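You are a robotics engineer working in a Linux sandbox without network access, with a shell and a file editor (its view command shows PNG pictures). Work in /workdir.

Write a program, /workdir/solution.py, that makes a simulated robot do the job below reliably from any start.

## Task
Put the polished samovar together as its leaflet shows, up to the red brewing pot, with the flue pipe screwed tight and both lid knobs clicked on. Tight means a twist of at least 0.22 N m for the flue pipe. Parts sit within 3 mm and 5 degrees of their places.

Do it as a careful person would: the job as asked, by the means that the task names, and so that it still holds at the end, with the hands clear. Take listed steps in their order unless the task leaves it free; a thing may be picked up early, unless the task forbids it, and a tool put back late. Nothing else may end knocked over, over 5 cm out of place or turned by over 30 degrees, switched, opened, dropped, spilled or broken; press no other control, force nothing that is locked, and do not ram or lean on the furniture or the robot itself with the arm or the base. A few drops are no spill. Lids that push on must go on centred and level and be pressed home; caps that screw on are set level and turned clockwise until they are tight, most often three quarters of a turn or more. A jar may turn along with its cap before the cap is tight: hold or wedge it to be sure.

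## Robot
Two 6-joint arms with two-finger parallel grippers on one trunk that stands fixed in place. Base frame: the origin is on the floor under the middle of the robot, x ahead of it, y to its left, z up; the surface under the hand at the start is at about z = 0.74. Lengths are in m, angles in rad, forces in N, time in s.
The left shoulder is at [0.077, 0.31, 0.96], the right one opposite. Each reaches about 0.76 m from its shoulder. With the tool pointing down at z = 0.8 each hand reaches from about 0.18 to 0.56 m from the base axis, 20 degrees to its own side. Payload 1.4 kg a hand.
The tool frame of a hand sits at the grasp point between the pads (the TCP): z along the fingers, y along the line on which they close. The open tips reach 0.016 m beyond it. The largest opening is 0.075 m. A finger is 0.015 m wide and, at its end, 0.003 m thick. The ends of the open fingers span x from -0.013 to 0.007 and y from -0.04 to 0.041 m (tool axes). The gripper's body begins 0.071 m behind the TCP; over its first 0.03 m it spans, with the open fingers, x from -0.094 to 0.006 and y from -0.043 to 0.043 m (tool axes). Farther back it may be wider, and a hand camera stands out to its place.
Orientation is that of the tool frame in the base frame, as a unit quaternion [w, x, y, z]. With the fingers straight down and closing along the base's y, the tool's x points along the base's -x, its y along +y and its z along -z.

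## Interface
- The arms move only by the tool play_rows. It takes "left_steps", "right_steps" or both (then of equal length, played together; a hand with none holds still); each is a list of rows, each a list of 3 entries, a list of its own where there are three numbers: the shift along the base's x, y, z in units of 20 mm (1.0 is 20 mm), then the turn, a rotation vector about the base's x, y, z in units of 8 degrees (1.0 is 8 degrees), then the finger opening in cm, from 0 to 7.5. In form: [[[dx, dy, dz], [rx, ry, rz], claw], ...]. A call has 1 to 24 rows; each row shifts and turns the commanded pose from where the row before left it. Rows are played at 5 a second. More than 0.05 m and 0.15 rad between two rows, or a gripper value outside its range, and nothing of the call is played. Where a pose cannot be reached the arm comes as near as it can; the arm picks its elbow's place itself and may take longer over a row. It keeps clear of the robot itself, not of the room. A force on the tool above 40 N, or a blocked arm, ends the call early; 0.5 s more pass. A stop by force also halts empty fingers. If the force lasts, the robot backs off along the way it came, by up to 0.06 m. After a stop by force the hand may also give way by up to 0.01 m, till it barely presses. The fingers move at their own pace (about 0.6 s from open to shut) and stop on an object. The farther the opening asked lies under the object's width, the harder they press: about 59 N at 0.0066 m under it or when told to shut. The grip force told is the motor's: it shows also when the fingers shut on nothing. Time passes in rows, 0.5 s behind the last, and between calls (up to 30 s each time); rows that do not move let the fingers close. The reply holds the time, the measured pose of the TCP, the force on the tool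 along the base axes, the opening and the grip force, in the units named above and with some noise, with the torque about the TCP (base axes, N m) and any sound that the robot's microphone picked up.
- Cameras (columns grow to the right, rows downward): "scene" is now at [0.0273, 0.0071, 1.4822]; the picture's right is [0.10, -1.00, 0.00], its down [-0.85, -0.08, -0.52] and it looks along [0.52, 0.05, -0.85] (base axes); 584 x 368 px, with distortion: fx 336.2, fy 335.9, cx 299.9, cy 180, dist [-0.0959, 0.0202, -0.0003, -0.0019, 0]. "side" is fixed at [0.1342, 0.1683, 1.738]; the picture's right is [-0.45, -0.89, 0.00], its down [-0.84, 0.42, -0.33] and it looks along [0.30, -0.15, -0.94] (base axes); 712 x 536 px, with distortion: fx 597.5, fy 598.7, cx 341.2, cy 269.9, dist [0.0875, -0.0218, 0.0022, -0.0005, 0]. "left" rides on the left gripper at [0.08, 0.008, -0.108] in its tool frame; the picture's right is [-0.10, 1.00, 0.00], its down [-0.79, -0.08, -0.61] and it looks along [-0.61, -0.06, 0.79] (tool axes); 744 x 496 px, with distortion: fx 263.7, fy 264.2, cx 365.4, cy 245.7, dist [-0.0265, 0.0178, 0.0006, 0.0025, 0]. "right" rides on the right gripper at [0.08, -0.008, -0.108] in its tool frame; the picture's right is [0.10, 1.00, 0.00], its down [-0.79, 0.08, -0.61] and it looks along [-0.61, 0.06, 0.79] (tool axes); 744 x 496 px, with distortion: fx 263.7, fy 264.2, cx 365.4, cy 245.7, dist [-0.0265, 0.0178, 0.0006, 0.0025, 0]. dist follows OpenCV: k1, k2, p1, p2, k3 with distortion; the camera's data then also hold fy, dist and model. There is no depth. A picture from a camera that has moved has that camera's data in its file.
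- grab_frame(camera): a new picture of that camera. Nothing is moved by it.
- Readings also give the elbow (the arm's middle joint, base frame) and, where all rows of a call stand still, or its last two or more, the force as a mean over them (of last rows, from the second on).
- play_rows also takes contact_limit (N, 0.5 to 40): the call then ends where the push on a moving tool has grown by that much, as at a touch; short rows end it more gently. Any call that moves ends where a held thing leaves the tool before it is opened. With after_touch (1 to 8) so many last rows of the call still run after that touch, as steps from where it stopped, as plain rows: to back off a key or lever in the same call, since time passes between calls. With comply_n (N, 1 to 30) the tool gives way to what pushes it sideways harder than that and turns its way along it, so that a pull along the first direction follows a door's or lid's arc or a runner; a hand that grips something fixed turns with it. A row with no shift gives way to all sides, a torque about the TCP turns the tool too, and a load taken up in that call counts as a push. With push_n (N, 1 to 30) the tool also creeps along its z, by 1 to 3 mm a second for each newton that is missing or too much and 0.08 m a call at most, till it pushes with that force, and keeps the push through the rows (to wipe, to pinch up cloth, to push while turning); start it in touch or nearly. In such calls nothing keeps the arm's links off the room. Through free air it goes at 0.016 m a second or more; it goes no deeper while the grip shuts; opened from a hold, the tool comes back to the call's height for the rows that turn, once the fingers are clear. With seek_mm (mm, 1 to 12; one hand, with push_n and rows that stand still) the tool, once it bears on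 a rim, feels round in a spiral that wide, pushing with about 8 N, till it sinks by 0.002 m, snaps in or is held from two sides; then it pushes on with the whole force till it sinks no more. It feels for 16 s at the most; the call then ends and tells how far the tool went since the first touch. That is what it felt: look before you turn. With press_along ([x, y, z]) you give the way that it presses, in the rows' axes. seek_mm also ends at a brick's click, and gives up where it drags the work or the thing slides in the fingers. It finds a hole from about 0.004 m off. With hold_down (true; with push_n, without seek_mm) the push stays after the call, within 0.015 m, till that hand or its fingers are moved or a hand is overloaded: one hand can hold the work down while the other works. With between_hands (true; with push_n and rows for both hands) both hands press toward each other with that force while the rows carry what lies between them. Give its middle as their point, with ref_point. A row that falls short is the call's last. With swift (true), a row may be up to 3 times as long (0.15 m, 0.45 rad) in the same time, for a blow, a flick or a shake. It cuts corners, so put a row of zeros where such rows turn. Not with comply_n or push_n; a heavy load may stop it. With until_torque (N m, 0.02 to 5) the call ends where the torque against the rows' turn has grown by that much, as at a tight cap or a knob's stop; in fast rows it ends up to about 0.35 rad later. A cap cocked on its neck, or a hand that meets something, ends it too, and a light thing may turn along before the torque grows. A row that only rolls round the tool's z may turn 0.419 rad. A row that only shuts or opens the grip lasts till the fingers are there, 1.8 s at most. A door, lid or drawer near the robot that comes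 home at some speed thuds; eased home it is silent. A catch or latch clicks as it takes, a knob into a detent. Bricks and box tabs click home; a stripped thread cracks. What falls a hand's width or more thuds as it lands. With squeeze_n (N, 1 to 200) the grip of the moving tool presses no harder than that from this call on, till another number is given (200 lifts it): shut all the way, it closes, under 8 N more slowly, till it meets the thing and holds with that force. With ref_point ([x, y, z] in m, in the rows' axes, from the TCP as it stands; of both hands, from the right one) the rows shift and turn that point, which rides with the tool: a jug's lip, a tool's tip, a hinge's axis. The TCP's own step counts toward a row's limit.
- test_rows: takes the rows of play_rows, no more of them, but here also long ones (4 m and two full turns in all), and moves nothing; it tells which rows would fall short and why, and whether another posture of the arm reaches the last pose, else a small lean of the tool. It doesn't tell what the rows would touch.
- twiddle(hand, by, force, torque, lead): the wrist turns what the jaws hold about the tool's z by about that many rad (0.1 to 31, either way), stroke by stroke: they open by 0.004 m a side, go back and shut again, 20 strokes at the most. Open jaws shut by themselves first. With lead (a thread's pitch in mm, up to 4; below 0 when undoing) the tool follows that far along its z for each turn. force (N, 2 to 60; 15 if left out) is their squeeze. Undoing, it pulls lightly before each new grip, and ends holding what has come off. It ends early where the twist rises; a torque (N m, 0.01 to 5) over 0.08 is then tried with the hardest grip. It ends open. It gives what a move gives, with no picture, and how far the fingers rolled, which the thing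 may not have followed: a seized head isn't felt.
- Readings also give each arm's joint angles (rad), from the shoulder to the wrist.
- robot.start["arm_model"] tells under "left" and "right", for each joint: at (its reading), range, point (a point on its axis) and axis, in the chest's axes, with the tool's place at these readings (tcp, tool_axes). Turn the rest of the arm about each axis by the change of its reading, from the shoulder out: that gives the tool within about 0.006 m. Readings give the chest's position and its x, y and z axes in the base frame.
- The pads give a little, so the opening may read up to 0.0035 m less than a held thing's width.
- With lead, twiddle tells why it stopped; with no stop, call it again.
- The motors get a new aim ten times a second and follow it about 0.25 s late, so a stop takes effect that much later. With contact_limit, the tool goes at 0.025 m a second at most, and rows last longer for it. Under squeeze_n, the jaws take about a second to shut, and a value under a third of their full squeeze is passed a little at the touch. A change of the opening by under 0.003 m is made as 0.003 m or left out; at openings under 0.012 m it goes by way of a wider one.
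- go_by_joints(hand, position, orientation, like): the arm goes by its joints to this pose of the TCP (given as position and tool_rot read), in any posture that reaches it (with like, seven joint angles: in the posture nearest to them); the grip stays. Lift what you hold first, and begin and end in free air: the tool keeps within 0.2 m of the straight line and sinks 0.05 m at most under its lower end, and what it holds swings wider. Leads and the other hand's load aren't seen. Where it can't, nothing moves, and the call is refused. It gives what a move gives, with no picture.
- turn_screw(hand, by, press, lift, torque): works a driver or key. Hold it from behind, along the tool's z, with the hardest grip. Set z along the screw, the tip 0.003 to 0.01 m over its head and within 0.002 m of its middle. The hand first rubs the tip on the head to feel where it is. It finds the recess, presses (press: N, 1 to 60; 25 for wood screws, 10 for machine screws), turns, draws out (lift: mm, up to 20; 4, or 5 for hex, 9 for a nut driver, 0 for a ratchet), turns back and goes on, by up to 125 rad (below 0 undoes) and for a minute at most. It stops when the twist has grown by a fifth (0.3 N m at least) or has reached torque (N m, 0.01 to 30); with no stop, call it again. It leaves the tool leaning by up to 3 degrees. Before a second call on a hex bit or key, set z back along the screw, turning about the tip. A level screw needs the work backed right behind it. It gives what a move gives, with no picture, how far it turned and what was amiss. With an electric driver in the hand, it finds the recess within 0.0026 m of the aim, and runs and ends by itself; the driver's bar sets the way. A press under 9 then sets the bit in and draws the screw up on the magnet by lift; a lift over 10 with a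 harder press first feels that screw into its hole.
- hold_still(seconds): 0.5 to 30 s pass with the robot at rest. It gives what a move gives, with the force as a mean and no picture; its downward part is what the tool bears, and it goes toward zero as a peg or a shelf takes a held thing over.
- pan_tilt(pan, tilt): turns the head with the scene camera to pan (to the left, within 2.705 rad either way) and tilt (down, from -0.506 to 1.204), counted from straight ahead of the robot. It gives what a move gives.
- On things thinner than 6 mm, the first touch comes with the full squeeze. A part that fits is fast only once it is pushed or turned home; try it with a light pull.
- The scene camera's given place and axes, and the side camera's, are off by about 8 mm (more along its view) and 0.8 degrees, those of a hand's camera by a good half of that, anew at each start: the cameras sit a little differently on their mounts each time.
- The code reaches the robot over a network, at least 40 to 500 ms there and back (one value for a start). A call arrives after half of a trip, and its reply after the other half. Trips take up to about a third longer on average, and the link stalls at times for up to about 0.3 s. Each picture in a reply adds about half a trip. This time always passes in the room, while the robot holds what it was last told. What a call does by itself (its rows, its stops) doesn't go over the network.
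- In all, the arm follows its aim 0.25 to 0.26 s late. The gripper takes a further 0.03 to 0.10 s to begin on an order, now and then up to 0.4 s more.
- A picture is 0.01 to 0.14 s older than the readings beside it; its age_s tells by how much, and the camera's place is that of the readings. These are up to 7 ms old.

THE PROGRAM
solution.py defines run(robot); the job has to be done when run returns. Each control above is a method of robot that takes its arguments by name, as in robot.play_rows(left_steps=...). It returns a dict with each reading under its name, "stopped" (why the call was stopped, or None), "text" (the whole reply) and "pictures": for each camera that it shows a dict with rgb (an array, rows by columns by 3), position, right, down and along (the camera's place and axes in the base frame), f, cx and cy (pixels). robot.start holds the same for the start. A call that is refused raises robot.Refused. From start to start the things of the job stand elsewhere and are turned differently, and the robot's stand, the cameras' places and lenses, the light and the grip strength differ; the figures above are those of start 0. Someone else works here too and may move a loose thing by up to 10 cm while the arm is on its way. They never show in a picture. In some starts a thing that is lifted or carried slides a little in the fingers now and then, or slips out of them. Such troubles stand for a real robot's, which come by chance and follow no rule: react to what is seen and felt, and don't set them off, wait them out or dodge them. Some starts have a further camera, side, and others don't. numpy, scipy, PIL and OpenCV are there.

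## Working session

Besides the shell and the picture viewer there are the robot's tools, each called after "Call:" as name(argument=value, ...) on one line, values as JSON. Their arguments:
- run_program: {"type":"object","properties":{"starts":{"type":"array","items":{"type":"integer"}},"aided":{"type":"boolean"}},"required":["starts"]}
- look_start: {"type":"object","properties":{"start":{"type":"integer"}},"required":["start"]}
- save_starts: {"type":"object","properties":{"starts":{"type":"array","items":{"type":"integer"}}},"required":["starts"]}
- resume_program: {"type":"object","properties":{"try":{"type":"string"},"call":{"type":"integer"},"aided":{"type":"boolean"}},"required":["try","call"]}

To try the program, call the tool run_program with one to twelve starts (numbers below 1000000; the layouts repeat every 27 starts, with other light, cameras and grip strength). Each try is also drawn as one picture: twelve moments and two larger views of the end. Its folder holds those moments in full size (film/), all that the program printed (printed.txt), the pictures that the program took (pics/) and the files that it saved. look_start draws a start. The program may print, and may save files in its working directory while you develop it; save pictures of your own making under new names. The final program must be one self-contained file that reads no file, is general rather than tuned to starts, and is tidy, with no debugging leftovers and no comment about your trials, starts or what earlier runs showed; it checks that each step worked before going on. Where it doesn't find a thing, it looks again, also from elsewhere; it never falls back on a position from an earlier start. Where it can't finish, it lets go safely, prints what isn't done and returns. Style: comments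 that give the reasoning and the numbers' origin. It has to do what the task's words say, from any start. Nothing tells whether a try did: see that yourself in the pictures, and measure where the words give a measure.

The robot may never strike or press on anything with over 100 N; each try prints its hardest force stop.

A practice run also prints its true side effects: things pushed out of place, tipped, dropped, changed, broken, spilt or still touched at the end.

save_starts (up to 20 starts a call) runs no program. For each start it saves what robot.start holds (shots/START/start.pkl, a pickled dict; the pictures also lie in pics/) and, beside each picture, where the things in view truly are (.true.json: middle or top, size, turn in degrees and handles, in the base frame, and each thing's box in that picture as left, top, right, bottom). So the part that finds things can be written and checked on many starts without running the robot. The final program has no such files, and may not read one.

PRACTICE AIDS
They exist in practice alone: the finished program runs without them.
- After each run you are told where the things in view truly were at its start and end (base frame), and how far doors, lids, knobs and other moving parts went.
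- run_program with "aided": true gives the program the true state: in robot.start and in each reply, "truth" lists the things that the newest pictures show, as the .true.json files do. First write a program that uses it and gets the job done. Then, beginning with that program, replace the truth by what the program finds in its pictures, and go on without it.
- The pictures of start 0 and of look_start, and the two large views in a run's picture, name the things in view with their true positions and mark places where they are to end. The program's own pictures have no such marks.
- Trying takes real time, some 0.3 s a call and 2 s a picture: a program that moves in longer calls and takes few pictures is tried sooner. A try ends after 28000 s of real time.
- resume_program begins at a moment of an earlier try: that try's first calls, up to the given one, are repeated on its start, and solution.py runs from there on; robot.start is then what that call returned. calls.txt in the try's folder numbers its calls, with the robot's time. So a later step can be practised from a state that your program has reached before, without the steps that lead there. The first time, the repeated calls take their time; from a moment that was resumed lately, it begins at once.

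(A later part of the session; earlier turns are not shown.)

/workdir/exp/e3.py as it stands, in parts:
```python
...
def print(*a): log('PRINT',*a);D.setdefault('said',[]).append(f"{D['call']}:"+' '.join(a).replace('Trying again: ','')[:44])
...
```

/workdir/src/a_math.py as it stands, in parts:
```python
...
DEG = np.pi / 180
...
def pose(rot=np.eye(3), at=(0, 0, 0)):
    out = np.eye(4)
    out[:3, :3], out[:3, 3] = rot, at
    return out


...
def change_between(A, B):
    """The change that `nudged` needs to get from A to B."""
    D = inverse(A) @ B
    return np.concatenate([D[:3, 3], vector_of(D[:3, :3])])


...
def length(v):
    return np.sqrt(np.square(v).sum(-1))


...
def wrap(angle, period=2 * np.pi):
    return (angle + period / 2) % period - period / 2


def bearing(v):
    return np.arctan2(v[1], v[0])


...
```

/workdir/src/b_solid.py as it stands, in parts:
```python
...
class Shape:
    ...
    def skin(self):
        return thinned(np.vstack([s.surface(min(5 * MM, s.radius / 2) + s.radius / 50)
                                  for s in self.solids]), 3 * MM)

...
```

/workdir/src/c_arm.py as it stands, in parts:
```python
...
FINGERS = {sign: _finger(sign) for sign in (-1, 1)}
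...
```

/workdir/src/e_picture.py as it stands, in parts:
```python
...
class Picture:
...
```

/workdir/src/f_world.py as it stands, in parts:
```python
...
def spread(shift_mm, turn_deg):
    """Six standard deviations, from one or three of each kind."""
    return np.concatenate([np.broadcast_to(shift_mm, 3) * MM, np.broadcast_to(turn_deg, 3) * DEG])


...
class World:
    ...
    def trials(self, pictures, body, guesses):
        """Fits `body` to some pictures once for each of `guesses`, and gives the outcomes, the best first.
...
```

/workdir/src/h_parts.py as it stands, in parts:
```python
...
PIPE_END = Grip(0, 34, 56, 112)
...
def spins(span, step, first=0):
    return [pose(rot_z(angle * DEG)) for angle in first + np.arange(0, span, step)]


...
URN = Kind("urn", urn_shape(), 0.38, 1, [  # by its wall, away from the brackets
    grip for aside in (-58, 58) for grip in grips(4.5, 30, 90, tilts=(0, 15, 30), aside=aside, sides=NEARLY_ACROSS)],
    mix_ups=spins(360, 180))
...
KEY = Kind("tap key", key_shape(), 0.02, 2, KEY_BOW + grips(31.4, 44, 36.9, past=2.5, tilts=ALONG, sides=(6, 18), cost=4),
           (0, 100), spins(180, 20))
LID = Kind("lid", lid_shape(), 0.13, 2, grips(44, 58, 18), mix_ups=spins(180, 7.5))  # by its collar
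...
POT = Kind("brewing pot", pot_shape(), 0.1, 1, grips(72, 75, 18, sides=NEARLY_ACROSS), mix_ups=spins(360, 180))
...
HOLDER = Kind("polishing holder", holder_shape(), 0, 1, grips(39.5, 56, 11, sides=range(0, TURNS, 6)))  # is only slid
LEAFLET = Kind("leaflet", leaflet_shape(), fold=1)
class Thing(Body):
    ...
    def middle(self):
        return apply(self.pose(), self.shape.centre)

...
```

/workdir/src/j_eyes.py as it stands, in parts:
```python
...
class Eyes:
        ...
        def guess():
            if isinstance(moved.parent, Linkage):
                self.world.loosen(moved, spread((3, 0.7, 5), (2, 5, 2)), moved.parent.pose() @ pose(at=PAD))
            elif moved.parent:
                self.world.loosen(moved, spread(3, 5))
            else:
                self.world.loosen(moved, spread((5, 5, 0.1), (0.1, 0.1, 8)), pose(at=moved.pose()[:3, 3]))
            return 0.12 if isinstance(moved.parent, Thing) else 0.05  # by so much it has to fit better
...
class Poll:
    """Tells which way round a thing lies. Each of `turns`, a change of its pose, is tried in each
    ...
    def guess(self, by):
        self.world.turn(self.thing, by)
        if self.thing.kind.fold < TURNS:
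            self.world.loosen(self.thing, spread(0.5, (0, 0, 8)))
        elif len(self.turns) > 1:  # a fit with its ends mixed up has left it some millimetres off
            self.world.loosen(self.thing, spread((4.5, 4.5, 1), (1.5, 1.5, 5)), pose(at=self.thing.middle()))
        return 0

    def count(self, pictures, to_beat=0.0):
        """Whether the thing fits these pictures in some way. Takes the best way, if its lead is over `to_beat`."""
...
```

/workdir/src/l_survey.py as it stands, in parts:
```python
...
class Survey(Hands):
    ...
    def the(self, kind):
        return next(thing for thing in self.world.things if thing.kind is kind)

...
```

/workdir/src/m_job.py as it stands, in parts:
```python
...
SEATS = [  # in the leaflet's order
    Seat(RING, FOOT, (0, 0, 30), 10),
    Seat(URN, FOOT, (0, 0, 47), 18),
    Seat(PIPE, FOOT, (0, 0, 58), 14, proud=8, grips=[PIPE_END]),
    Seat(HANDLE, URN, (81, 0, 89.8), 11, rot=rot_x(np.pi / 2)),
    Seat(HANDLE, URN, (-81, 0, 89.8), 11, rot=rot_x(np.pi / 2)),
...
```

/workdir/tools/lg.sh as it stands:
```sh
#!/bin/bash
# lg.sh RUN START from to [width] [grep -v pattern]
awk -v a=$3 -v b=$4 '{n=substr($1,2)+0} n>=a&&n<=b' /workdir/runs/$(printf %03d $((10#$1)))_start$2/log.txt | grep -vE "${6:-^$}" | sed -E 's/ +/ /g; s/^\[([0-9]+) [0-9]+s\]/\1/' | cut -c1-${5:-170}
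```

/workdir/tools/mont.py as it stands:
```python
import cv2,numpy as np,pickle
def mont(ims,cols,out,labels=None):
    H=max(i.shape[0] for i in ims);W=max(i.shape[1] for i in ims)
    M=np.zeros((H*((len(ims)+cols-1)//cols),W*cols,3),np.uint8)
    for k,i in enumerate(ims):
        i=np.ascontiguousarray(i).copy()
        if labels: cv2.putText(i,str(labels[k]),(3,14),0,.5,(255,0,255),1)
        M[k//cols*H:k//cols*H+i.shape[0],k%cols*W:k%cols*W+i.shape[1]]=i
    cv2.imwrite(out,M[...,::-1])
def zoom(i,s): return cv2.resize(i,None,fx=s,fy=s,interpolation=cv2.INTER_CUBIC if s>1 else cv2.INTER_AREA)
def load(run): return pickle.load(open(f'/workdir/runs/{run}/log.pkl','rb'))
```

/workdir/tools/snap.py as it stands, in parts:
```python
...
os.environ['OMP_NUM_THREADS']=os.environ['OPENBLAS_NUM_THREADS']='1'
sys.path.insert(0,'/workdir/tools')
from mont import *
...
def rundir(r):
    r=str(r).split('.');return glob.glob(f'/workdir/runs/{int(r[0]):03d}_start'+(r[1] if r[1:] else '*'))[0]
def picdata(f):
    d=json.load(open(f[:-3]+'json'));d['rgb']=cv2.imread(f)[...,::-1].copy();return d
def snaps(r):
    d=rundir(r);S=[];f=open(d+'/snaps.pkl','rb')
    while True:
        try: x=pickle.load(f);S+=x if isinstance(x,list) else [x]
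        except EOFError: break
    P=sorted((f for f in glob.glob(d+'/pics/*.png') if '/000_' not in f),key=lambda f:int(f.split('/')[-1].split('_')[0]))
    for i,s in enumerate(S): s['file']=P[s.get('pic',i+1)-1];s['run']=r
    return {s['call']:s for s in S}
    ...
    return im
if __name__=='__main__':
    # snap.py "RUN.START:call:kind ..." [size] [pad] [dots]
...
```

```bash
cd /workdir && cat > tools/seatpoll.py <<'EOF'
"""Offline: poll the turn of a keyed part in the pictures taken after it was seated."""
import sys;sys.path.insert(0,'/workdir/tools')
from snap import *
def _named():
    N={}
    for k,v in globals().items():
        if isinstance(v,Kind): N.update({k:v,k+'s':v.shape},**{f'{k}{i}':g for i,g in enumerate(v.grips)})
    return dict(N,pe=PIPE_END,f1=FINGERS[1],f2=FINGERS[-1],robot=None,**{f'seat{i}':s for i,s in enumerate(SEATS)})
def load_state(f):
    N=_named();P=pickle.Unpickler(open(f,'rb'));P.persistent_load=lambda k:globals()[k[5:]] if k.startswith('class') else N[k];return P.load()
def pictures(h,r,call):
    S=snaps(r);cs=[c for c in sorted(S) if c<=call][-len(h.busy):]
    return [Picture(picdata(S[c]['file']),next(a for a in h.arms if a.side==S[c]['side']).camera) for c in cs]
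if __name__=='__main__':
  for d in sorted(glob.glob('/workdir/runs/03[234]_start*'))[int(sys.argv[1])::int(sys.argv[2])]:
    r=d.split('/')[-1].replace('_start','.');out=r
    for kind,st,sp in((KEY,'7lid',spins(180,20)),(LID,'8knob',spins(180,7.5)),(POT,'12cap',spins(61,10,first=-30))):
        h,call=load_state(f'{d}/state_{st}.pkl');t=h.the(kind);T0=t.pose();P=pictures(h,r,call);t0=time.process_time()
        q0=h.world.trials(P,t,[lambda:0])[0].quality
        p=Poll(t,sp);ok=p.count(P,to_beat=-99)
        turn=wrap(bearing(t.pose()[:,0])-bearing(T0[:,0]),2*np.pi/kind.fold)/DEG
        out+=f" | {kind.name[-3:]} n{len(P)} q{q0*100:.0f} {'' if ok else 'NOFIT'} lead {p.lead:.1f} turn {turn:.1f} cpu {time.process_time()-t0:.1f}"
    print(out,flush=True)
EOF
export OMP_NUM_THREADS=1; (timeout 500 python tools/seatpoll.py 0 2 > tmp/sp0.txt 2>&1 & timeout 500 python tools/seatpoll.py 1 2 > tmp/sp1.txt 2>&1; wait); sort tmp/sp0.txt tmp/sp1.txt
```

```text
032.75 | key n2 q62  lead 16.2 turn 3.6 cpu 0.5 | lid n2 q74  lead 8.7 turn 0.0 cpu 2.1 | pot n2 q68  lead 59.8 turn -0.0 cpu 0.9
032.81 | key n2 q62  lead 14.0 turn -0.5 cpu 0.5 | lid n2 q70  lead 10.7 turn -0.0 cpu 2.0 | pot n2 q64  lead 44.6 turn 0.0 cpu 0.8
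032.82 | key n2 q62  lead 14.4 turn -0.7 cpu 0.5 | lid n2 q69  lead 8.6 turn 0.0 cpu 2.1 | pot n2 q60  lead 38.2 turn -0.0 cpu 0.7
032.83 | key n2 q71  lead 27.5 turn -0.0 cpu 0.4 | lid n2 q70  lead 12.8 turn 0.1 cpu 1.9 | pot n2 q64  lead 83.0 turn 0.0 cpu 0.9
032.84 | key n2 q66  lead 25.8 turn 0.1 cpu 0.5 | lid n2 q71  lead 10.4 turn 0.0 cpu 2.1 | pot n2 q61  lead 43.5 turn -0.0 cpu 0.8
032.85 | key n2 q63  lead 19.3 turn -1.1 cpu 0.5 | lid n2 q73  lead 10.2 turn 0.1 cpu 2.1 | pot n2 q64  lead 86.2 turn 0.1 cpu 0.8
032.86 | key n2 q52  lead 0.2 turn -73.7 cpu 0.4 | lid n2 q74  lead 14.7 turn 0.0 cpu 2.0 | pot n2 q69  lead 66.9 turn -0.0 cpu 0.9
032.87 | key n2 q58  lead 17.4 turn 0.1 cpu 0.5 | lid n2 q70  lead 11.7 turn 0.2 cpu 2.1 | pot n2 q61  lead 86.8 turn 0.0 cpu 0.9
032.88 | key n2 q72  lead 23.9 turn -0.1 cpu 0.5 | lid n2 q72  lead 14.7 turn -0.0 cpu 2.2 | pot n2 q65  lead 56.2 turn 0.0 cpu 0.9
032.89 | key n2 q62  lead 24.5 turn -0.1 cpu 0.5 | lid n2 q70  lead 10.1 turn -0.0 cpu 2.2 | pot n2 q67  lead 83.8 turn -0.0 cpu 0.7
032.90 | key n2 q60  lead 19.9 turn 0.2 cpu 0.5 | lid n2 q68  lead 9.1 turn -1.2 cpu 1.9 | pot n2 q61  lead 52.3 turn 0.0 cpu 0.7
032.91 | key n2 q73  lead 33.0 turn -0.0 cpu 0.5 | lid n2 q68  lead 9.8 turn -0.1 cpu 2.2 | pot n2 q67  lead 65.5 turn 0.1 cpu 0.8
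033.100 | key n2 q68  lead 30.0 turn -0.3 cpu 0.5 | lid n2 q71  lead 11.2 turn 0.1 cpu 2.2 | pot n2 q69  lead 62.6 turn 0.1 cpu 0.7
033.101 | key n2 q59  lead 0.8 turn -0.7 cpu 0.4 | lid n2 q70  lead 11.6 turn -0.1 cpu 2.2 | pot n2 q64  lead 65.5 turn -0.0 cpu 0.8
033.102 | key n2 q60  lead 11.4 turn -4.6 cpu 0.5 | lid n2 q69  lead 7.8 turn -0.0 cpu 1.9 | pot n2 q65  lead 50.1 turn 0.1 cpu 0.9
033.103 | key n2 q56  lead 11.1 turn -0.4 cpu 0.5 | lid n2 q59  lead 9.5 turn 0.0 cpu 2.0 | pot n2 q61  lead 54.0 turn 0.1 cpu 0.7
033.104 | key n2 q64  lead 8.7 turn -0.2 cpu 0.4 | lid n2 q72  lead 7.2 turn -0.4 cpu 1.9 | pot n2 q68  lead 95.3 turn 0.0 cpu 0.7
033.93 | key n2 q52  lead 0.2 turn 86.0 cpu 0.4 | lid n2 q73  lead 15.9 turn -0.0 cpu 1.9 | pot n2 q62  lead 80.7 turn -0.0 cpu 0.7
033.94 | key n2 q65  lead 23.6 turn -0.5 cpu 0.5 | lid n2 q71  lead 9.3 turn 0.1 cpu 2.1 | pot n2 q62  lead 48.9 turn -0.0 cpu 0.9
033.95 | key n2 q60  lead 19.2 turn -0.3 cpu 0.5 | lid n2 q65  lead 11.6 turn 0.0 cpu 2.1 | pot n2 q58  lead 79.0 turn 0.1 cpu 0.9
033.96 | key n2 q62  lead 21.7 turn -0.3 cpu 0.5 | lid n2 q70  lead 15.1 turn 0.0 cpu 2.5 | pot n2 q65  lead 71.1 turn 0.0 cpu 1.0
033.97 | key n2 q61  lead 22.7 turn 0.1 cpu 0.5 | lid n2 q67  lead 8.0 turn -5.0 cpu 2.3 | pot n2 q64  lead 52.1 turn -0.0 cpu 0.9
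033.98 | key n2 q64  lead 17.9 turn 0.4 cpu 0.5 | lid n2 q70  lead 6.8 turn 0.1 cpu 2.0 | pot n2 q68  lead 53.1 turn 0.0 cpu 0.8
033.99 | key n2 q62  lead 12.0 turn 0.1 cpu 0.5 | lid n2 q74  lead 17.8 turn 0.0 cpu 2.1 | pot n2 q75  lead 58.1 turn 0.0 cpu 0.8
034.105 | key n2 q56  lead 14.3 turn 0.1 cpu 0.4 | lid n2 q68  lead 12.2 turn 0.0 cpu 2.1 | pot n2 q68  lead 60.0 turn 0.0 cpu 0.7
034.106 | key n2 q72  lead 24.2 turn -0.1 cpu 0.4 | lid n2 q71  lead 13.8 turn -0.0 cpu 2.1 | pot n2 q67  lead 54.9 turn 0.0 cpu 0.9
034.107 | key n2 q66  lead 19.3 turn 0.2 cpu 0.5 | lid n2 q71  lead 11.9 turn -0.0 cpu 2.1 | pot n2 q63  lead 53.1 turn -0.1 cpu 0.8
034.108 | key n2 q62  lead 19.2 turn 0.2 cpu 0.6 | lid n2 q71  lead 11.0 turn 0.3 cpu 2.3 | pot n2 q63  lead 78.9 turn 0.0 cpu 0.9
034.109 | key n2 q61  lead 21.3 turn -0.1 cpu 0.6 | lid n2 q69  lead 13.2 turn -0.0 cpu 2.3 | pot n2 q49  lead 1.2 turn 27.3 cpu 0.9
034.110 | key n2 q65  lead 16.0 turn -0.1 cpu 0.5 | lid n2 q70  lead 12.1 turn 0.1 cpu 2.3 | pot n2 q63  lead 86.5 turn 0.0 cpu 1.0
034.111 | key n2 q67  lead 17.5 turn -0.0 cpu 0.5 | lid n2 q72  lead 11.3 turn -0.2 cpu 2.2 | pot n2 q61  lead 20.9 turn 0.0 cpu 0.8
034.112 | key n2 q62  lead 23.4 turn -1.1 cpu 0.5 | lid n2 q66  lead 8.5 turn -0.0 cpu 2.0 | pot n2 q65  lead 86.0 turn 0.0 cpu 0.8
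034.113 | key n2 q54  lead 1.8 turn -1.3 cpu 0.3 | lid n2 q75  lead 11.6 turn 0.0 cpu 2.0 | pot n2 q68  lead 64.9 turn -0.0 cpu 0.9
034.114 | key n2 q66  lead 25.4 turn -0.1 cpu 0.5 | lid n2 q68  lead 14.1 turn 0.1 cpu 2.3 | pot n2 q60  lead 60.6 turn -0.0 cpu 0.9
034.115 | key n2 q69  lead 25.7 turn -0.6 cpu 0.5 | lid n2 q75  lead 13.1 turn 0.1 cpu 2.1 | pot n2 q72  lead 108.1 turn 0.0 cpu 0.7
034.116 | key n2 q64  lead 28.0 turn -0.0 cpu 0.5 | lid n2 q69  lead 7.5 turn 0.1 cpu 2.1 | pot n2 q70  lead 64.6 turn -0.1 cpu 0.7
```

```bash
cd /workdir && grep -a "END" runs/034_start109/log.txt | cut -c1-100; cat > tmp/t1.py <<'EOF'
import sys;sys.path.insert(0,'/workdir/tools')
from seatpoll import *
r='34.109';d=rundir(r)
h,call=load_state(f'{d}/state_12cap.pkl');t=h.the(POT);T0=t.pose();P=pictures(h,r,call);print(call,[p.camera.parent.side for p in P])
p=Poll(t,spins(360,10,first=-180))
for by in p.turns:
    for tr in h.world.trials(P,t,[lambda:p.guess(by)]):
        if tr.quality>.4: print('%.0f'%(bearing(by[:,0])/DEG),'q%.0f ev %.1f'%(tr.quality*100,tr.evidence),change_between(T0,tr.pose)/spread(1,1))
EOF
python tmp/t1.py; python tools/snap.py "34.109:768:pot 34.109:769:pot 34.109:733:pot 34.109:787:pot" 400 30
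```

```text
[805 1194s] END ring [ 0.7 -0.8  0. ] yaw 0 tilt 0
[805 1194s] END urn [ 0.1 -0.4  0. ] yaw 0 tilt 0
[805 1194s] END pipe [0. 0. 0.] yaw 0 tilt 0
[805 1194s] END key [-0.4 -0.5  0. ] yaw 1 tilt 0
[805 1194s] END handle [-0.8  0.8  0. ] yaw 0 tilt 15
[805 1194s] END handle [ 0.2 -0.   0. ] yaw 0 tilt 15
[805 1194s] END lid [0. 0. 0.] yaw -1 tilt 0
[805 1194s] END knob [-0.1 -0.2  0. ] yaw 0 tilt 0
[805 1194s] END knob [-0.6  1.   0. ] yaw 0 tilt 0
[805 1194s] END crown [ 0.7 -0.8  0. ] yaw 0 tilt 0
[805 1194s] END pot [0.8 0.7 0. ] yaw 14 tilt 0
[805 1194s] END cap [0. 0. 0.] yaw 0 tilt 0
[805 1194s] END foot [0. 0. 0.] yaw 0 tilt 0
769 ['left', 'right']
-180 q48 ev 80.9 [   0.3    0.1    0.2   -0.2   -0.1 -179.4]
-170 q50 ev 90.2 [   0.3    0.1    0.2   -0.2   -0.1 -174.3]
-160 q52 ev 97.8 [   0.5    0.1    0.2   -0.    -0.1 -162.3]
-150 q50 ev 86.8 [   0.3    0.2    0.2   -0.1   -0.1 -151.5]
-140 q46 ev 75.2 [   0.3    0.2    0.2   -0.1   -0.  -140.7]
-130 q43 ev 69.7 [   0.3    0.2    0.2    0.    -0.  -126.7]
-120 q42 ev 63.2 [   0.4    0.2    0.2   -0.1   -0.1 -126.3]
-110 q40 ev 56.2 [   0.3    0.2    0.2   -0.1    0.  -118.9]
-50 q41 ev 58.4 [  0.6   0.3   0.3   0.   -0.1 -47.1]
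-40 q42 ev 62.2 [  0.5   0.2   0.2  -0.    0.  -33.9]
-30 q44 ev 67.4 [  0.4   0.1   0.2  -0.1  -0.  -24.1]
-20 q48 ev 78.6 [  0.1   0.2   0.2  -0.1   0.2 -13.9]
-10 q49 ev 83.2 [ 0.4  0.1  0.2 -0.1  0.1 -6.9]
0 q50 ev 88.7 [ 0.3  0.1  0.2 -0.1  0.1 -2.3]
10 q51 ev 90.4 [ 0.4  0.1  0.2 -0.1  0.1  7.5]
20 q51 ev 90.4 [ 0.4  0.1  0.2 -0.1  0.1 20.3]
30 q51 ev 91.6 [ 0.4  0.1  0.2 -0.1  0.1 27.3]
40 q45 ev 71.2 [ 0.2  0.1  0.2 -0.1  0.2 43.6]
50 q42 ev 59.9 [ 0.2  0.1  0.2 -0.1  0.2 49.6]
60 q41 ev 58.8 [ 0.3  0.   0.2 -0.1  0.3 59.6]
120 q40 ev 54.2 [  0.5   0.2   0.2   0.1   0.1 133.7]
130 q42 ev 63.7 [  0.5   0.2   0.2   0.    0.1 142.2]
140 q44 ev 70.3 [  0.4   0.1   0.2   0.    0.2 151.4]
150 q46 ev 78.6 [  0.4   0.2   0.2   0.1   0.1 154. ]
160 q46 ev 74.5 [  0.2   0.1   0.2   0.1   0.2 164. ]
170 q48 ev 80.5 [  0.4   0.1   0.3   0.    0.2 170.4]
```

View /workdir/tmp/a.png

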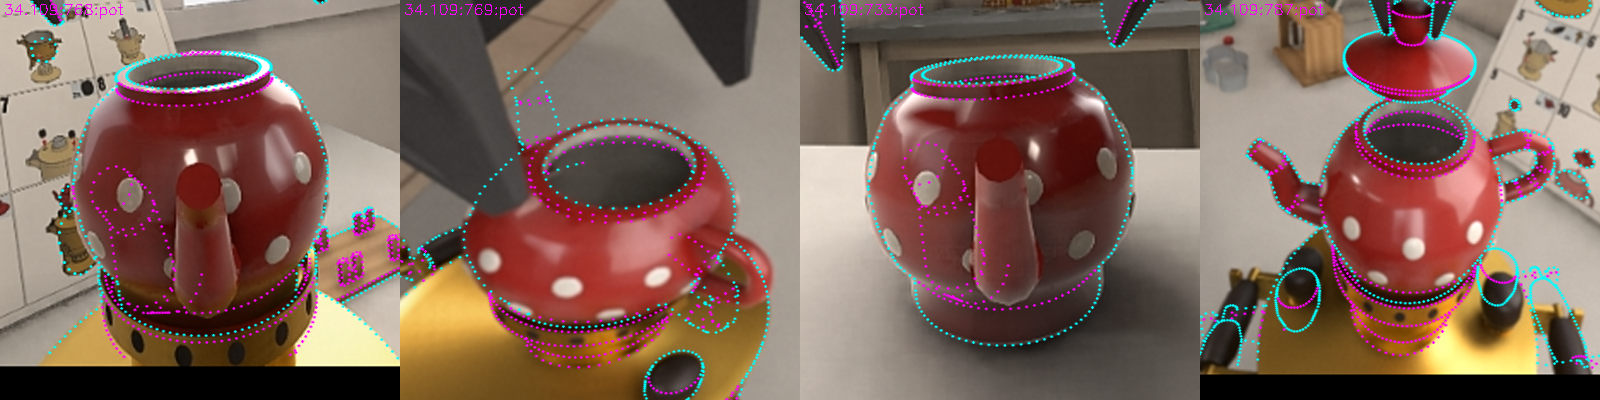

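```bash
cd /workdir && sed -i 's/spins(360,10,first=-180)/spins(61,3,first=-30)/' tmp/t1.py && python tmp/t1.py; sh tools/lg.sh 034 109 0 730 400 | grep -a -o "^[0-9]* look [a-z]*\|pot[0-9][0-9]*\|TURN pot[^|]*\|| pot q[^|]*" | grep -a -B1 pot | grep -av '^--' | tr '\n' ' ' | sed 's/ \([0-9]* look\)/\n\1/g' | cut -c1-170 | tail -32
```

```text
769 ['left', 'right']
-30 q44 ev 67.4 [  0.4   0.1   0.2  -0.1  -0.  -24.1]
-27 q44 ev 67.1 [  0.4   0.2   0.2  -0.1  -0.  -24.2]
-24 q47 ev 78.1 [  0.1   0.2   0.2  -0.1   0.2 -13.9]
-21 q48 ev 79.5 [  0.1   0.2   0.2  -0.1   0.2 -13.8]
-18 q48 ev 79.4 [  0.1   0.2   0.1  -0.1   0.2 -13.8]
-15 q49 ev 84.9 [  0.    0.1   0.1  -0.1   0.2 -13.6]
-12 q48 ev 81.2 [  0.    0.1   0.1  -0.1   0.2 -13.6]
-9 q50 ev 87.9 [ 0.2  0.1  0.1 -0.1  0.1 -5.2]
-6 q50 ev 86.1 [ 0.1  0.1  0.1 -0.1  0.1 -4.8]
-3 q49 ev 85.7 [ 0.   0.2  0.1 -0.1  0.2 -2.6]
0 q50 ev 88.7 [ 0.3  0.1  0.2 -0.1  0.1 -2.3]
3 q50 ev 89.9 [ 0.1  0.1  0.1 -0.1  0.1 -0. ]
6 q51 ev 91.7 [ 0.2  0.1  0.2 -0.1  0.1  1.7]
9 q51 ev 90.3 [ 0.4  0.2  0.2 -0.1  0.1  7.4]
12 q61 ev 131.8 [ 0.4  0.2  0.2 -0.1  0.2 14.4]
15 q61 ev 133.4 [ 0.4  0.2  0.2 -0.1  0.2 14.4]
18 q61 ev 132.0 [ 0.4  0.2  0.2 -0.1  0.2 14.4]
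21 q52 ev 92.4 [ 0.4  0.2  0.2 -0.1  0.1 22.4]
24 q51 ev 91.6 [ 0.4  0.2  0.2 -0.1  0.1 22.3]
27 q52 ev 95.0 [ 0.4  0.1  0.2 -0.1  0.1 26.4]
30 q51 ev 91.6 [ 0.4  0.1  0.2 -0.1  0.1 27.3]
6 look l pot70
11 look r pot56
15 look r TURN pot lead 20.4 yaw -87 t0 true [ 285. -331.] [740. 798.] t0 y-87.0
71 look s pot67
73 look s pot67
75 look r pot65
141 look s pot66
158 look lr pot66
164 look lr pot66
173 look lr pot65
174 look s pot67
214 look s pot68
486 look s pot67
525 look r pot69
527 look r pot67
534 look r pot66
559 look s pot70
563 look l pot56
569 look l pot52
579 look l pot43
610 look s pot44 | pot q68 d5.2,10.4 [ 290.4 -329.9 740.1] t0.2 true [ 280. -332.] [740. 798.] t0 y-76.0
652 look s pot42 | pot q66 d5.2,10.2 [ 290.3 -329.5 740.1] t0.2 true [ 280. -332.] [740. 798.] t0 y-76.0
687 look s pot39 | pot q67 d6.0,11.7 [ 291.5 -332.5 740.1] t0.2 true [ 280. -332.] [740. 798.] t0 y-76.0
691 look l pot48
696 look l pot52
698 look l pot51
705 look l pot48
730 look s pot40 | pot q69 d6.6,10.1 [ 290.3 -331.9 740. ] t0.2 true [ 280. -332.] [740. 798.] t0 y-76.0 
```

```bash
cd /workdir && sh tools/lg.sh 034 109 556 584 220; cat > tmp/t2.py <<'EOF'
import sys;sys.path.insert(0,'/workdir/tools')
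from snap import *
S=snaps('34.109')
for c in sorted(S):
    if 555<c<612: print(c,S[c]['side'],[(u['name'][-4:],np.array(u['centre'])*1e3,u['yaw']) for u in S[c]['truth'] if u['name'] in('red brewing pot','samovar lid')])
EOF
python tmp/t2.py
```

```text
556 glide r err [1.9 2.6 0.5] z 898.4 [0.3, -0.5, -2.2] 
558 look rl pipe65 foot72 hand82 foot80 | urn q65 d0.1,0.0 [341. 30.3 787.4] t0.0 true [315. 5.] [787. 899.] t0 y-41.0 | key q62 d0.7,0.4 [285.1 -35.9 814. ] t0.8 true [277. -38.] [814. 869.] t0 y140.0
558 SITS key [-0. -0.6 -0.5 -0.7 -0.4 -0.1]
558 SITS key [-0. -0.6 -0.5 -0.7 -0.4 -0.1]
558 === STATE 7lid cpu 59
559 look s urn61 pipe67 foot82 pot70 lid67 hand71 crow74 knob82
559 MOVE lid left cost 1.4 tilt 34 w 44 from [ 306. -227.6] to [341.8 30.2 893.4]
559 way r 1 [-1.3 -0.1 1.8 1.2 -0. -0. ]
560 way l 2 [-1.2 1. 1.1 0.5 -0. -0.1]
563 look l lid76 pot56 hold74 cap65 knob74
564 glide l err [-0.8 1.3 1.8] z 790.3 [2.0, -4.7, 0.1] L 
565 glide l err [-0.7 2.5 -1.9] z 786.7 [-0.2, 4.1, 2.0] L 
566 glide l err [-0.8 1.1 -3.6] z 784.9 [1.2, -1.1, -0.2] L 
567 glide l err [ 0.4 -1.8 2.8] z 791.4 [2.3, -5.1, -2.1] L 
568 glide l err [ 0.4 0.5 -0. ] z 788.5 [-2.8, 5.9, 0.9] L 
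569 look l crow81 pot52 | lid q75 d0.4,0.1 [ 306. -227.4 740.2] t0.1 true [ 297. -231.] [740. 766.] t0 y-92.0
570 glide l err [-1.4 1.9 -3.6] z 771.0 [0.7, -0.6, 2.2] L 
571 glide l err [ 0.4 -1.1 2.9] z 777.4 [-2.1, 3.8, -0.9] L 
572 glide l err [-0.8 -0.9 -1.9] z 772.6 [1.0, -2.2, 0.5] L 
573 glide l err [ 0.3 -0.3 -1.7] z 772.8 [1.1, -2.8, -1.9] L 
577 opening 34.0 width 42.8 48.7
578 glide l err [-3.3 4.2 -5.4] z 774.8 [-2.2, 5.7, -2.0] 
579 look l pot43 hold75 cap68 | lid q75 d1.2,0.5 [ 304.3 -222.3 776.2] t1.2 true [ 296. -226.] [774. 803.] t1 y-92.0
579 way l 3 [-0.9 0.1 1.7 0.8 -0.3 -0.6]
580 VIEW lid right d 0.32 el 36 apart [67] cpu 0.3
580 way r 1 [0.4 0.2 1.4 1.4 0. 0. ]
583 look lr urn78 key74 urn67 hold71 | pipe q58 d0.1,0.0 [341.8 30.1 798.4] t0.1 true [334. 27.] [798. 934.] t0 y-46.0 | lid q71 d0.4,0.4 [339.2 27.3 951.9] t0.4 true [332. 24.] [950. 978.] t1 y-42.0
584 glide l err [-1.1 0.3 -1.9] z 928.5 [0.5, -0.5, 0.8] L 
557 right [(' lid', array([ 297., -231.,  753.]), -92.0), (' pot', array([ 285., -331.,  769.]), -87.0)]
558 left [(' lid', array([ 297., -231.,  753.]), -92.0), (' pot', array([ 285., -331.,  769.]), -87.0)]
559 scene [(' lid', array([ 297., -231.,  753.]), -92.0), (' pot', array([ 285., -331.,  769.]), -87.0)]
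563 left [(' lid', array([ 297., -231.,  753.]), -92.0), (' pot', array([ 285., -331.,  769.]), -87.0)]
569 left [(' lid', array([ 297., -231.,  753.]), -92.0), (' pot', array([ 285., -331.,  769.]), -87.0)]
579 left [(' lid', array([ 296., -226.,  788.]), -92.0), (' pot', array([ 282., -333.,  771.]), -81.0)]
582 left [(' lid', array([332.,  24., 964.]), -42.0), (' pot', array([ 280., -332.,  769.]), -76.0)]
583 right [(' lid', array([332.,  24., 964.]), -42.0), (' pot', array([ 280., -332.,  769.]), -76.0)]
588 left [(' lid', array([333.,  25., 942.]), -41.0), (' pot', array([ 280., -332.,  769.]), -76.0)]
589 right [(' lid', array([333.,  25., 942.]), -41.0), (' pot', array([ 280., -332.,  769.]), -76.0)]
594 left [(' lid', array([335.,  27., 943.]), -41.0), (' pot', array([ 280., -332.,  769.]), -76.0)]
595 right [(' lid', array([335.,  27., 943.]), -41.0), (' pot', array([ 280., -332.,  769.]), -76.0)]
608 left [(' lid', array([334.,  27., 906.]), -41.0), (' pot', array([ 280., -332.,  769.]), -76.0)]
609 right [(' lid', array([334.,  27., 906.]), -41.0), (' pot', array([ 280., -332.,  769.]), -76.0)]
610 scene [(' lid', array([334.,  27., 906.]), -41.0), (' pot', array([ 280., -332.,  769.]), -76.0)]
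```

```bash
cd /workdir && cat > tmp/t3.py <<'EOF'
import sys;sys.path.insert(0,'/workdir/tools')
from seatpoll import *
for d in sorted(glob.glob('/workdir/runs/03[234]_start*')):
    out={}
    for f in sorted(glob.glob(d+'/state_*.pkl'),key=os.path.getmtime)[1:]:
        h,call=load_state(f)
        L=[t for t in h.world.things if (t in h.loose or t.kind in(HOLDER,LEAFLET)) and t.parent is None]
        for a,b in itertools.combinations(L,2):
            if length(a.middle()-b.middle())<a.shape.radius+b.shape.radius:
                g=cKDTree(a.skin()[:,:2]).query(b.skin()[:,:2])[0].min()*1e3
                if g<7: out.setdefault((a.kind.name,b.kind.name),f'{g:.1f}@{call}')
    s=int(d.split('start')[1]);print(s,s%27,out,flush=True)
EOF
timeout 550 python tmp/t3.py; cat src/i_space.py | sed -n 120,255p
```

```text
75 21 {}
81 0 {}
82 1 {}
83 2 {}
84 3 {}
85 4 {}
86 5 {}
87 6 {}
88 7 {}
89 8 {}
90 9 {}
91 10 {}
100 19 {}
101 20 {('leaflet', 'flue pipe'): '2.0@37'}
102 21 {}
103 22 {}
104 23 {}
93 12 {}
94 13 {}
95 14 {}
96 15 {}
97 16 {('polishing holder', 'flue pipe'): '2.2@44'}
98 17 {}
99 18 {('polishing holder', 'tap key'): '0.3@47'}
105 24 {}
106 25 {}
107 26 {}
108 0 {}
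109 1 {('lid', 'brewing pot'): '0.1@140'}
110 2 {}
111 3 {}
112 4 {}
113 5 {}
114 6 {}
115 7 {('leaflet', 'flue pipe'): '0.9@197'}
116 8 {}
# ----------------------------------------------------------------------------

HOVER = 40 * MM  # from this far above a hand takes its first look


def way_in(tool):
    """The fingers come from as nearly above as they can without sweeping sideways."""
    return unit(EZ - tool[2, 1] * tool[:3, 1])


def workable(tool):
    """The fingers point downward, and close along a line that is not too steep."""
    return tool[2, 2] < 0 and abs(tool[2, 1]) < 0.55


def effort(space, tool, opening, rise):
    """How awkward it is to work with the tool at this pose, and to rise from it."""
    low = space.arm.posture(tool)
    if slack(low) < REACH_SLACK:
        return np.inf
    high = space.arm.posture(shifted(tool, rise * way_in(tool)))
    if slack(high) < REACH_SLACK:
        return np.inf
    gaps = space.gaps(low, opening, 20 * MM)
    for q in (high, (low + high) / 2):
        if gaps.min() > TIGHTEST:
            gaps = np.minimum(gaps, space.gaps(q, opening, 20 * MM))
    if gaps.min() <= TIGHTEST:
        return np.inf
    # The robot may refuse to go within 10 mm of its trunk, and it judges that by the motors' readings.
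    by_trunk = TRUNK.distance(apply(forward(space.arm.side, low), PALM.coarse_skin), 20 * MM).min()
    # A nearly straight elbow magnifies the motors' jitter; a leaning hand sees less well and
    # meets the part askew.
    return (np.square(1 - gaps / (20 * MM)).sum() / 25 + 3 * ramp(min(low[2], high[2]), 1.3, 0.6) ** 2
            + ramp(min(slack(low), slack(high)), 0.4, REACH_SLACK) + 0.1 * low[5] ** 2
            + 2 * (1 + tool[2, 2]) + 6 * abs(tool[2, 1]) + 12 * ramp(by_trunk, 20 * MM, 0)
            + sum(2 * (length(change_between(T, tool) / spread(80, 25)) < 1) for T in space.arm.balked))


@dataclasses.dataclass
class Move:
    cost: float = np.inf
    arm: Arm = None
    grip: Grip = None
    tool: np.ndarray = None  # in the thing's frame
    goal: np.ndarray = None

    def __bool__(self):
        return self.arm is not None


class Planner:
    """Weighs the ways of moving one thing."""

    def __init__(self, thing, but=(), also=()):
        self.thing = thing
        self.spaces = {arm: Space(arm, [thing, *but], also, other_arm=False) for arm in thing.world.arms}
        self.efforts = {}

    def effort(self, arm, tool, opening, rise):
        key = arm, (tool + 1e-7).round(4).tobytes(), opening, rise
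        if key not in self.efforts:
            self.efforts[key] = effort(self.spaces[arm], tool, opening, rise)
        return self.efforts[key]

    def picks(self, start=None, grips=None):
        """The ways of picking the thing up from the pose `start`, or from where it is, best first."""
        if start is None:
            start, arm = self.thing.pose(), self.thing.parent
            if arm in self.spaces:
                return [Move(0, arm, arm.grip, inverse(self.thing.local))] if not grips or arm.grip in grips else []
        picks = [Move(grip.cost + self.effort(arm, T, grip.opening, HOVER), arm, grip, tool)
                 for grip in grips or self.thing.kind.grips for tool, T in zip(grip.tools, start @ grip.askew @ grip.tools)
                 if workable(T) for arm in self.spaces]
        return sorted((pick for pick in picks if pick.cost < np.inf), key=lambda pick: pick.cost)

    def pick_cost(self, start=None):
        return min((pick.cost for pick in self.picks(start)), default=np.inf)

    def best(self, picks, goals, rise=HOVER):
        """The easiest move that begins with one of `picks` and ends at one of the poses `goals`."""
        best = Move()
        for pick, goal in itertools.product(picks, goals):
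            if pick.cost > best.cost - 0.05:
                break
            if workable(T := goal @ pick.tool):
                cost = pick.cost + self.effort(pick.arm, T, pick.grip.opening, rise)
                if cost < best.cost:
                    best = dataclasses.replace(pick, cost=cost, goal=goal)
        return best


# ----------------------------------------------------------------------------
# Choosing where a hand's camera looks from
# ----------------------------------------------------------------------------

STANCES = [(abs(lean - 10) / 120 + (roll / 130) ** 2, rot_y(-lean * DEG) @ DOWN @ rot_z(roll * DEG))
           for lean in (-15, 10, 35, 60) for roll in range(-100, 101, 25)]


def viewpoint(arms, thing, T, slant, unlike=(), blocking=(), lowest=0):
    """The arm and the tool's pose that best show `thing` at T: from `slant` rad off its axis, and from another
    side than the cameras at the places `unlike`. The arm keeps off the placed shapes `blocking` and above `lowest`."""
    middle, options = apply(T, thing.shape.centre), []
    costs, rots = map(np.array, zip(*STANCES))
    for azimuth, elevation in itertools.product(range(0, 360, 18), (24, 36, 50, 66)):
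        way = rot_z(azimuth * DEG) @ rot_y(-elevation * DEG) @ EX
        cost = (((np.arccos(abs(way @ T[:3, 2])) - slant) / (22 * DEG)) ** 2
                + sum(4 * max(way @ unit(place - middle), 0) ** 2 for place in unlike))
        for arm, distance in itertools.product(arms, (0.19, 0.24, 0.3, 0.37)):
            eye = middle + (distance + 0.4 * thing.shape.radius) * way
            facing = rot_z(bearing(eye - shoulder(arm.side))) @ rots
            right, down, ahead = (-way @ facing @ arm.mount[:3, :3]).T
            # The lower part of the picture shows the hand itself.
            for k in np.flatnonzero((np.abs(right) < 0.9 * ahead) & (np.abs(down + 0.2 * ahead) < 0.42 * ahead)):
                options.append((cost + distance / 0.1 + costs[k], arm, facing[k], eye))

    marks = apply(T, thing.shape.coarse_skin[::len(thing.shape.coarse_skin) // 50 + 1])
    placed = [(other.shape, other.pose()) for other in thing.world.things if other.found and other is not thing]
    placed += [(TRUNK, thing.world.trunk.pose()), *blocking]
    clouds = [apply(T, thing.shape.skin), *swollen(blocking, 10 * MM)]
    spaces = {arm: Space(arm, also=clouds, other_arm=False) for arm in arms}
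    best = np.inf, None, None
    for cost, arm, rot, eye in sorted(options, key=lambda option: option[0]):
        if cost > best[0] - 0.3:
            break
        q = arm.posture(tool := pose(rot, eye - rot @ arm.mount[:3, 3]))
        if slack(q) > REACH_SLACK and tool[2, 3] > lowest and spaces[arm].gaps(q, arm.opening, 36 * MM).min() > 35 * MM:
            hidden = cast(eye, unit(marks - eye), placed + arm.shapes(q, stalk=False))[0] < length(marks - eye) - 3 * MM
            seen = apply(inverse(tool @ arm.mount), marks)
            cut_off = (np.abs(seen[:, :2]) > seen[:, 2:] * [1.25, 0.83]).any()  # a little inside the picture's edges
            cost += 5 * hidden.mean() + 3 * cut_off + ramp(q[2], 1.1, 0.6)
            best = min(best, (cost, arm, tool), key=lambda option: option[0])
    return best[1:]
```

```bash
cd /workdir && grep -a "END lid\|END knob\|END key" runs/033_start97/log.txt runs/032_start90/log.txt runs/032_start75/log.txt runs/033_start102/log.txt | cut -c1-110; grep -a "SITS lid" runs/033_start97/log.txt; grep -ah "END lid" runs/03[234]*/log.txt | sed 's/.*yaw //' | cut -d' ' -f1 | tr '\n' ' '; echo; grep -ah "END key" runs/03[234]*/log.txt | sed 's/.*yaw //' | cut -d' ' -f1 | tr '\n' ' '; echo; grep -ah "END pot" runs/03[234]*/log.txt | sed 's/.*yaw //' | cut -d' ' -f1 | tr '\n' ' '
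cat > tmp/t4.py <<'EOF'
import sys;sys.path.insert(0,'/workdir/tools')
from seatpoll import *
for r in('33.97','32.90'):
  d=rundir(r)
  h,call=load_state(f'{d}/state_8knob.pkl');t=h.the(LID);T0=t.pose();P=pictures(h,r,call);print(r,call,[p.camera.parent.side for p in P],bearing(T0[:,0])/DEG,bearing(h.the(URN).pose()[:,0])/DEG)
  p=Poll(t,spins(51,5,first=-25))
  for by in p.turns:
    for tr in h.world.trials(P,t,[lambda:p.guess(by)]):
        if tr.quality>.4: print('%.0f'%(bearing(by[:,0])/DEG),'q%.0f ev %.1f'%(tr.quality*100,tr.evidence),change_between(T0,tr.pose)/spread(1,1))
EOF
python tmp/t4.py
```

```text
runs/033_start97/log.txt:[776 1139s] END key [-1.7 -0.3  0. ] yaw 0 tilt 0
runs/033_start97/log.txt:[776 1139s] END lid [-0.7 -0.7  0. ] yaw 1 tilt 0
runs/033_start97/log.txt:[776 1139s] END knob [-0.8 -0.1  0. ] yaw 0 tilt 0
runs/033_start97/log.txt:[776 1139s] END knob [-0.7 -1.2  0. ] yaw 0 tilt 0
runs/032_start90/log.txt:[770 1044s] END key [-2.  -1.8  0. ] yaw 1 tilt 0
runs/032_start90/log.txt:[770 1044s] END lid [0. 0. 0.] yaw 0 tilt 0
runs/032_start90/log.txt:[770 1044s] END knob [-0.7 -0.2  0. ] yaw 0 tilt 0
runs/032_start90/log.txt:[770 1044s] END knob [-0.7  0.4  0. ] yaw 0 tilt 0
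runs/032_start75/log.txt:[766 1271s] END key [0.5 0.3 0. ] yaw 2 tilt 0
runs/032_start75/log.txt:[766 1271s] END lid [0. 0. 0.] yaw 0 tilt 0
runs/032_start75/log.txt:[766 1271s] END knob [-0.1  0.5  0. ] yaw 0 tilt 0
runs/032_start75/log.txt:[766 1271s] END knob [ 0.1 -0.5  0. ] yaw 0 tilt 0
runs/033_start102/log.txt:[780 1159s] END key [-0.7  0.4  0. ] yaw -1 tilt 0
runs/033_start102/log.txt:[780 1159s] END lid [0. 0. 0.] yaw 0 tilt 0
runs/033_start102/log.txt:[780 1159s] END knob [-0.9  0.7  0. ] yaw 0 tilt 0
runs/033_start102/log.txt:[780 1159s] END knob [-0.5 -0.7  0. ] yaw 0 tilt 0
[596 880s] SITS lid [ 0.9 -0.   0.2  0.1  0.1  0.8]
[596 880s] SITS lid [ 0.9 -0.   0.2  0.1  0.1  0.8]
0 0 0 0 0 1 0 1 0 0 0 1 1 1 0 0 1 -1 0 1 0 1 0 1 1 1 0 1 -1 0 -1 0 0 -1 1 0 
2 -1 0 0 1 0 0 2 -1 0 1 0 0 0 -1 0 -1 1 0 0 -1 0 2 0 0 0 1 0 1 -1 0 -2 -1 -1 0 0 
0 -1 0 0 0 1 0 0 -1 -1 0 0 0 0 1 0 0 0 0 0 0 0 0 0 0 0 -1 0 14 -1 -1 -1 0 0 0 -1 33.97 596 ['left', 'right'] 138.6031588955171 -42.151698016110416
-25 q64 ev 111.4 [  0.2   0.    0.1   0.    0.1 -18.6]
-20 q63 ev 111.4 [  0.2   0.    0.1   0.    0.1 -16.2]
-15 q64 ev 113.9 [  0.2  -0.    0.1   0.    0.1 -10.5]
-10 q66 ev 119.4 [ 0.2 -0.   0.1  0.1  0.1 -6.7]
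-5 q67 ev 122.6 [ 0.2  0.   0.1  0.1  0.1 -0. ]
0 q67 ev 121.6 [ 0.2 -0.   0.1  0.1  0.1  0. ]
5 q67 ev 119.4 [0.2 0.  0.  0.  0.1 5. ]
10 q66 ev 118.3 [0.2 0.  0.1 0.  0.1 5. ]
15 q65 ev 114.0 [ 0.2  0.   0.1  0.   0.1 12. ]
20 q65 ev 112.5 [ 0.2  0.   0.1  0.   0.1 19.4]
25 q64 ev 110.3 [ 0.2  0.   0.1  0.   0.1 22.4]
32.90 577 ['right', 'left'] 139.67174681960523 -40.70303838631732
-25 q65 ev 105.4 [  0.1   0.    0.2  -0.   -0.1 -20.9]
-20 q65 ev 104.9 [  0.1   0.    0.2  -0.   -0.1 -20.7]
-15 q65 ev 106.1 [  0.1   0.    0.2  -0.   -0.  -17.9]
-10 q66 ev 108.2 [ 0.1  0.   0.2 -0.1 -0.1 -9.2]
-5 q68 ev 115.7 [ 0.1  0.   0.2 -0.1 -0.  -0. ]
0 q68 ev 115.8 [ 0.1 -0.   0.2 -0.1 -0.   0. ]
5 q68 ev 116.0 [ 0.1 -0.   0.2 -0.1 -0.   0.1]
10 q65 ev 107.6 [ 0.1  0.   0.2 -0.1 -0.   6.2]
15 q63 ev 103.1 [ 0.1  0.   0.2 -0.1 -0.1 16.4]
20 q63 ev 102.9 [ 0.1  0.   0.2 -0.1 -0.  16.6]
25 q63 ev 103.4 [ 0.1  0.   0.2 -0.1 -0.  16.6]
```

```bash
cd /workdir && grep -n "def distance" -A14 src/b_solid.py | head -60; cat tmp/x.py; cat sub.py
```

```text
49:    def distance(self, points):
50-        """Signed distance, negative inside."""
51-        p = apply(self.back, points)
52-        (r0, z0), (dr, dz) = self.corner[self.real].T, self.side[self.real].T
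53-        r, z = np.hypot(p[:, 0], p[:, 1])[:, None] - r0, p[:, 2:] - z0
54-        s = np.clip((r * dr + z * dz) / (dr * dr + dz * dz), 0, 1)
55-        crossed = ((z >= 0) != (z >= dz)) & (r < dr * z / (dz + 1e-12))
56-        return np.hypot(r - s * dr, z - s * dz).min(1) * (1 - 2 * (crossed.sum(1) % 2))
57-
58-    def edges(self, eye, spacing):
59-        """Points and directions of the outlines and creases that face the eye."""
60-        o = apply(self.back, eye)
61-        reach, toward = np.hypot(o[0], o[1]) + 1e-9, bearing(o)
62-        # A face is turned to the eye where nr * reach * cos(turn - toward) > bound.
63-        nr = self.normal[:, 0]
--
120:    def distance(self, points):
121-        return np.maximum((points @ self.planes[:, :3].T + self.planes[:, 3]).max(1),
122-                          length(points - self.centre) - self.radius)
123-
124-    def edges(self, eye, spacing):
125-        one, other = self.one @ np.append(eye, 1) > 0, self.other @ np.append(eye, 1) > 0
126-        sharp = (self.one * self.other)[:, :3].sum(1) < CREASE
127-        counts = (length(self.side) / spacing + 0.5).astype(int) * ((one != other) | one & sharp)
128-        seam = np.repeat(np.arange(len(counts)), counts)
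129-        steps = (np.arange(len(seam)) - (counts.cumsum() - counts)[seam] + 0.5) / counts[seam]
130-        return self.start[seam] + steps[:, None] * self.side[seam], unit(self.side[seam])
131-
132-    def surface(self, spacing):
133-        points = []
134-        for corners in self.triangles:
--
179:    def distance(self, points, within):
180-        """Signed distance of each point, exact only where it is under `within`."""
181-        out = np.full(len(points), FAR)
182-        for solid in self.solids:
183-            near = np.flatnonzero(length(points - solid.centre) < solid.radius + within)
184-            if len(near):
185-                out[near] = np.minimum(out[near], solid.distance(points[near]))
186-        return out
187-
188-    def edges(self, eye, spacing):
189-        points, ways = zip(*(s.edges(eye, spacing) for s in self.exact))
190-        return np.vstack(points), np.vstack(ways)
191-
192-
193-def thinned(points, cell):
RESUME='/workdir/runs/028_start56/state_11pot.pkl'
Thing.put_back=0
def sub(f,a,b,n=1):
    f=f if '/' in f else __import__('glob').glob(f'/workdir/src/{f}_*')[0]
    s=open(f).read();assert a in s,(f,a);open(f,'w').write(s.replace(a,b) if n==0 else s.replace(a,b,n))
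def between(f,a,b,new):
    f=f if '/' in f else __import__('glob').glob(f'/workdir/src/{f}_*')[0]
    s=open(f).read();i=s.index(a);j=s.index(b,i) if b else len(s);open(f,'w').write(s[:i]+new+s[j:])
```

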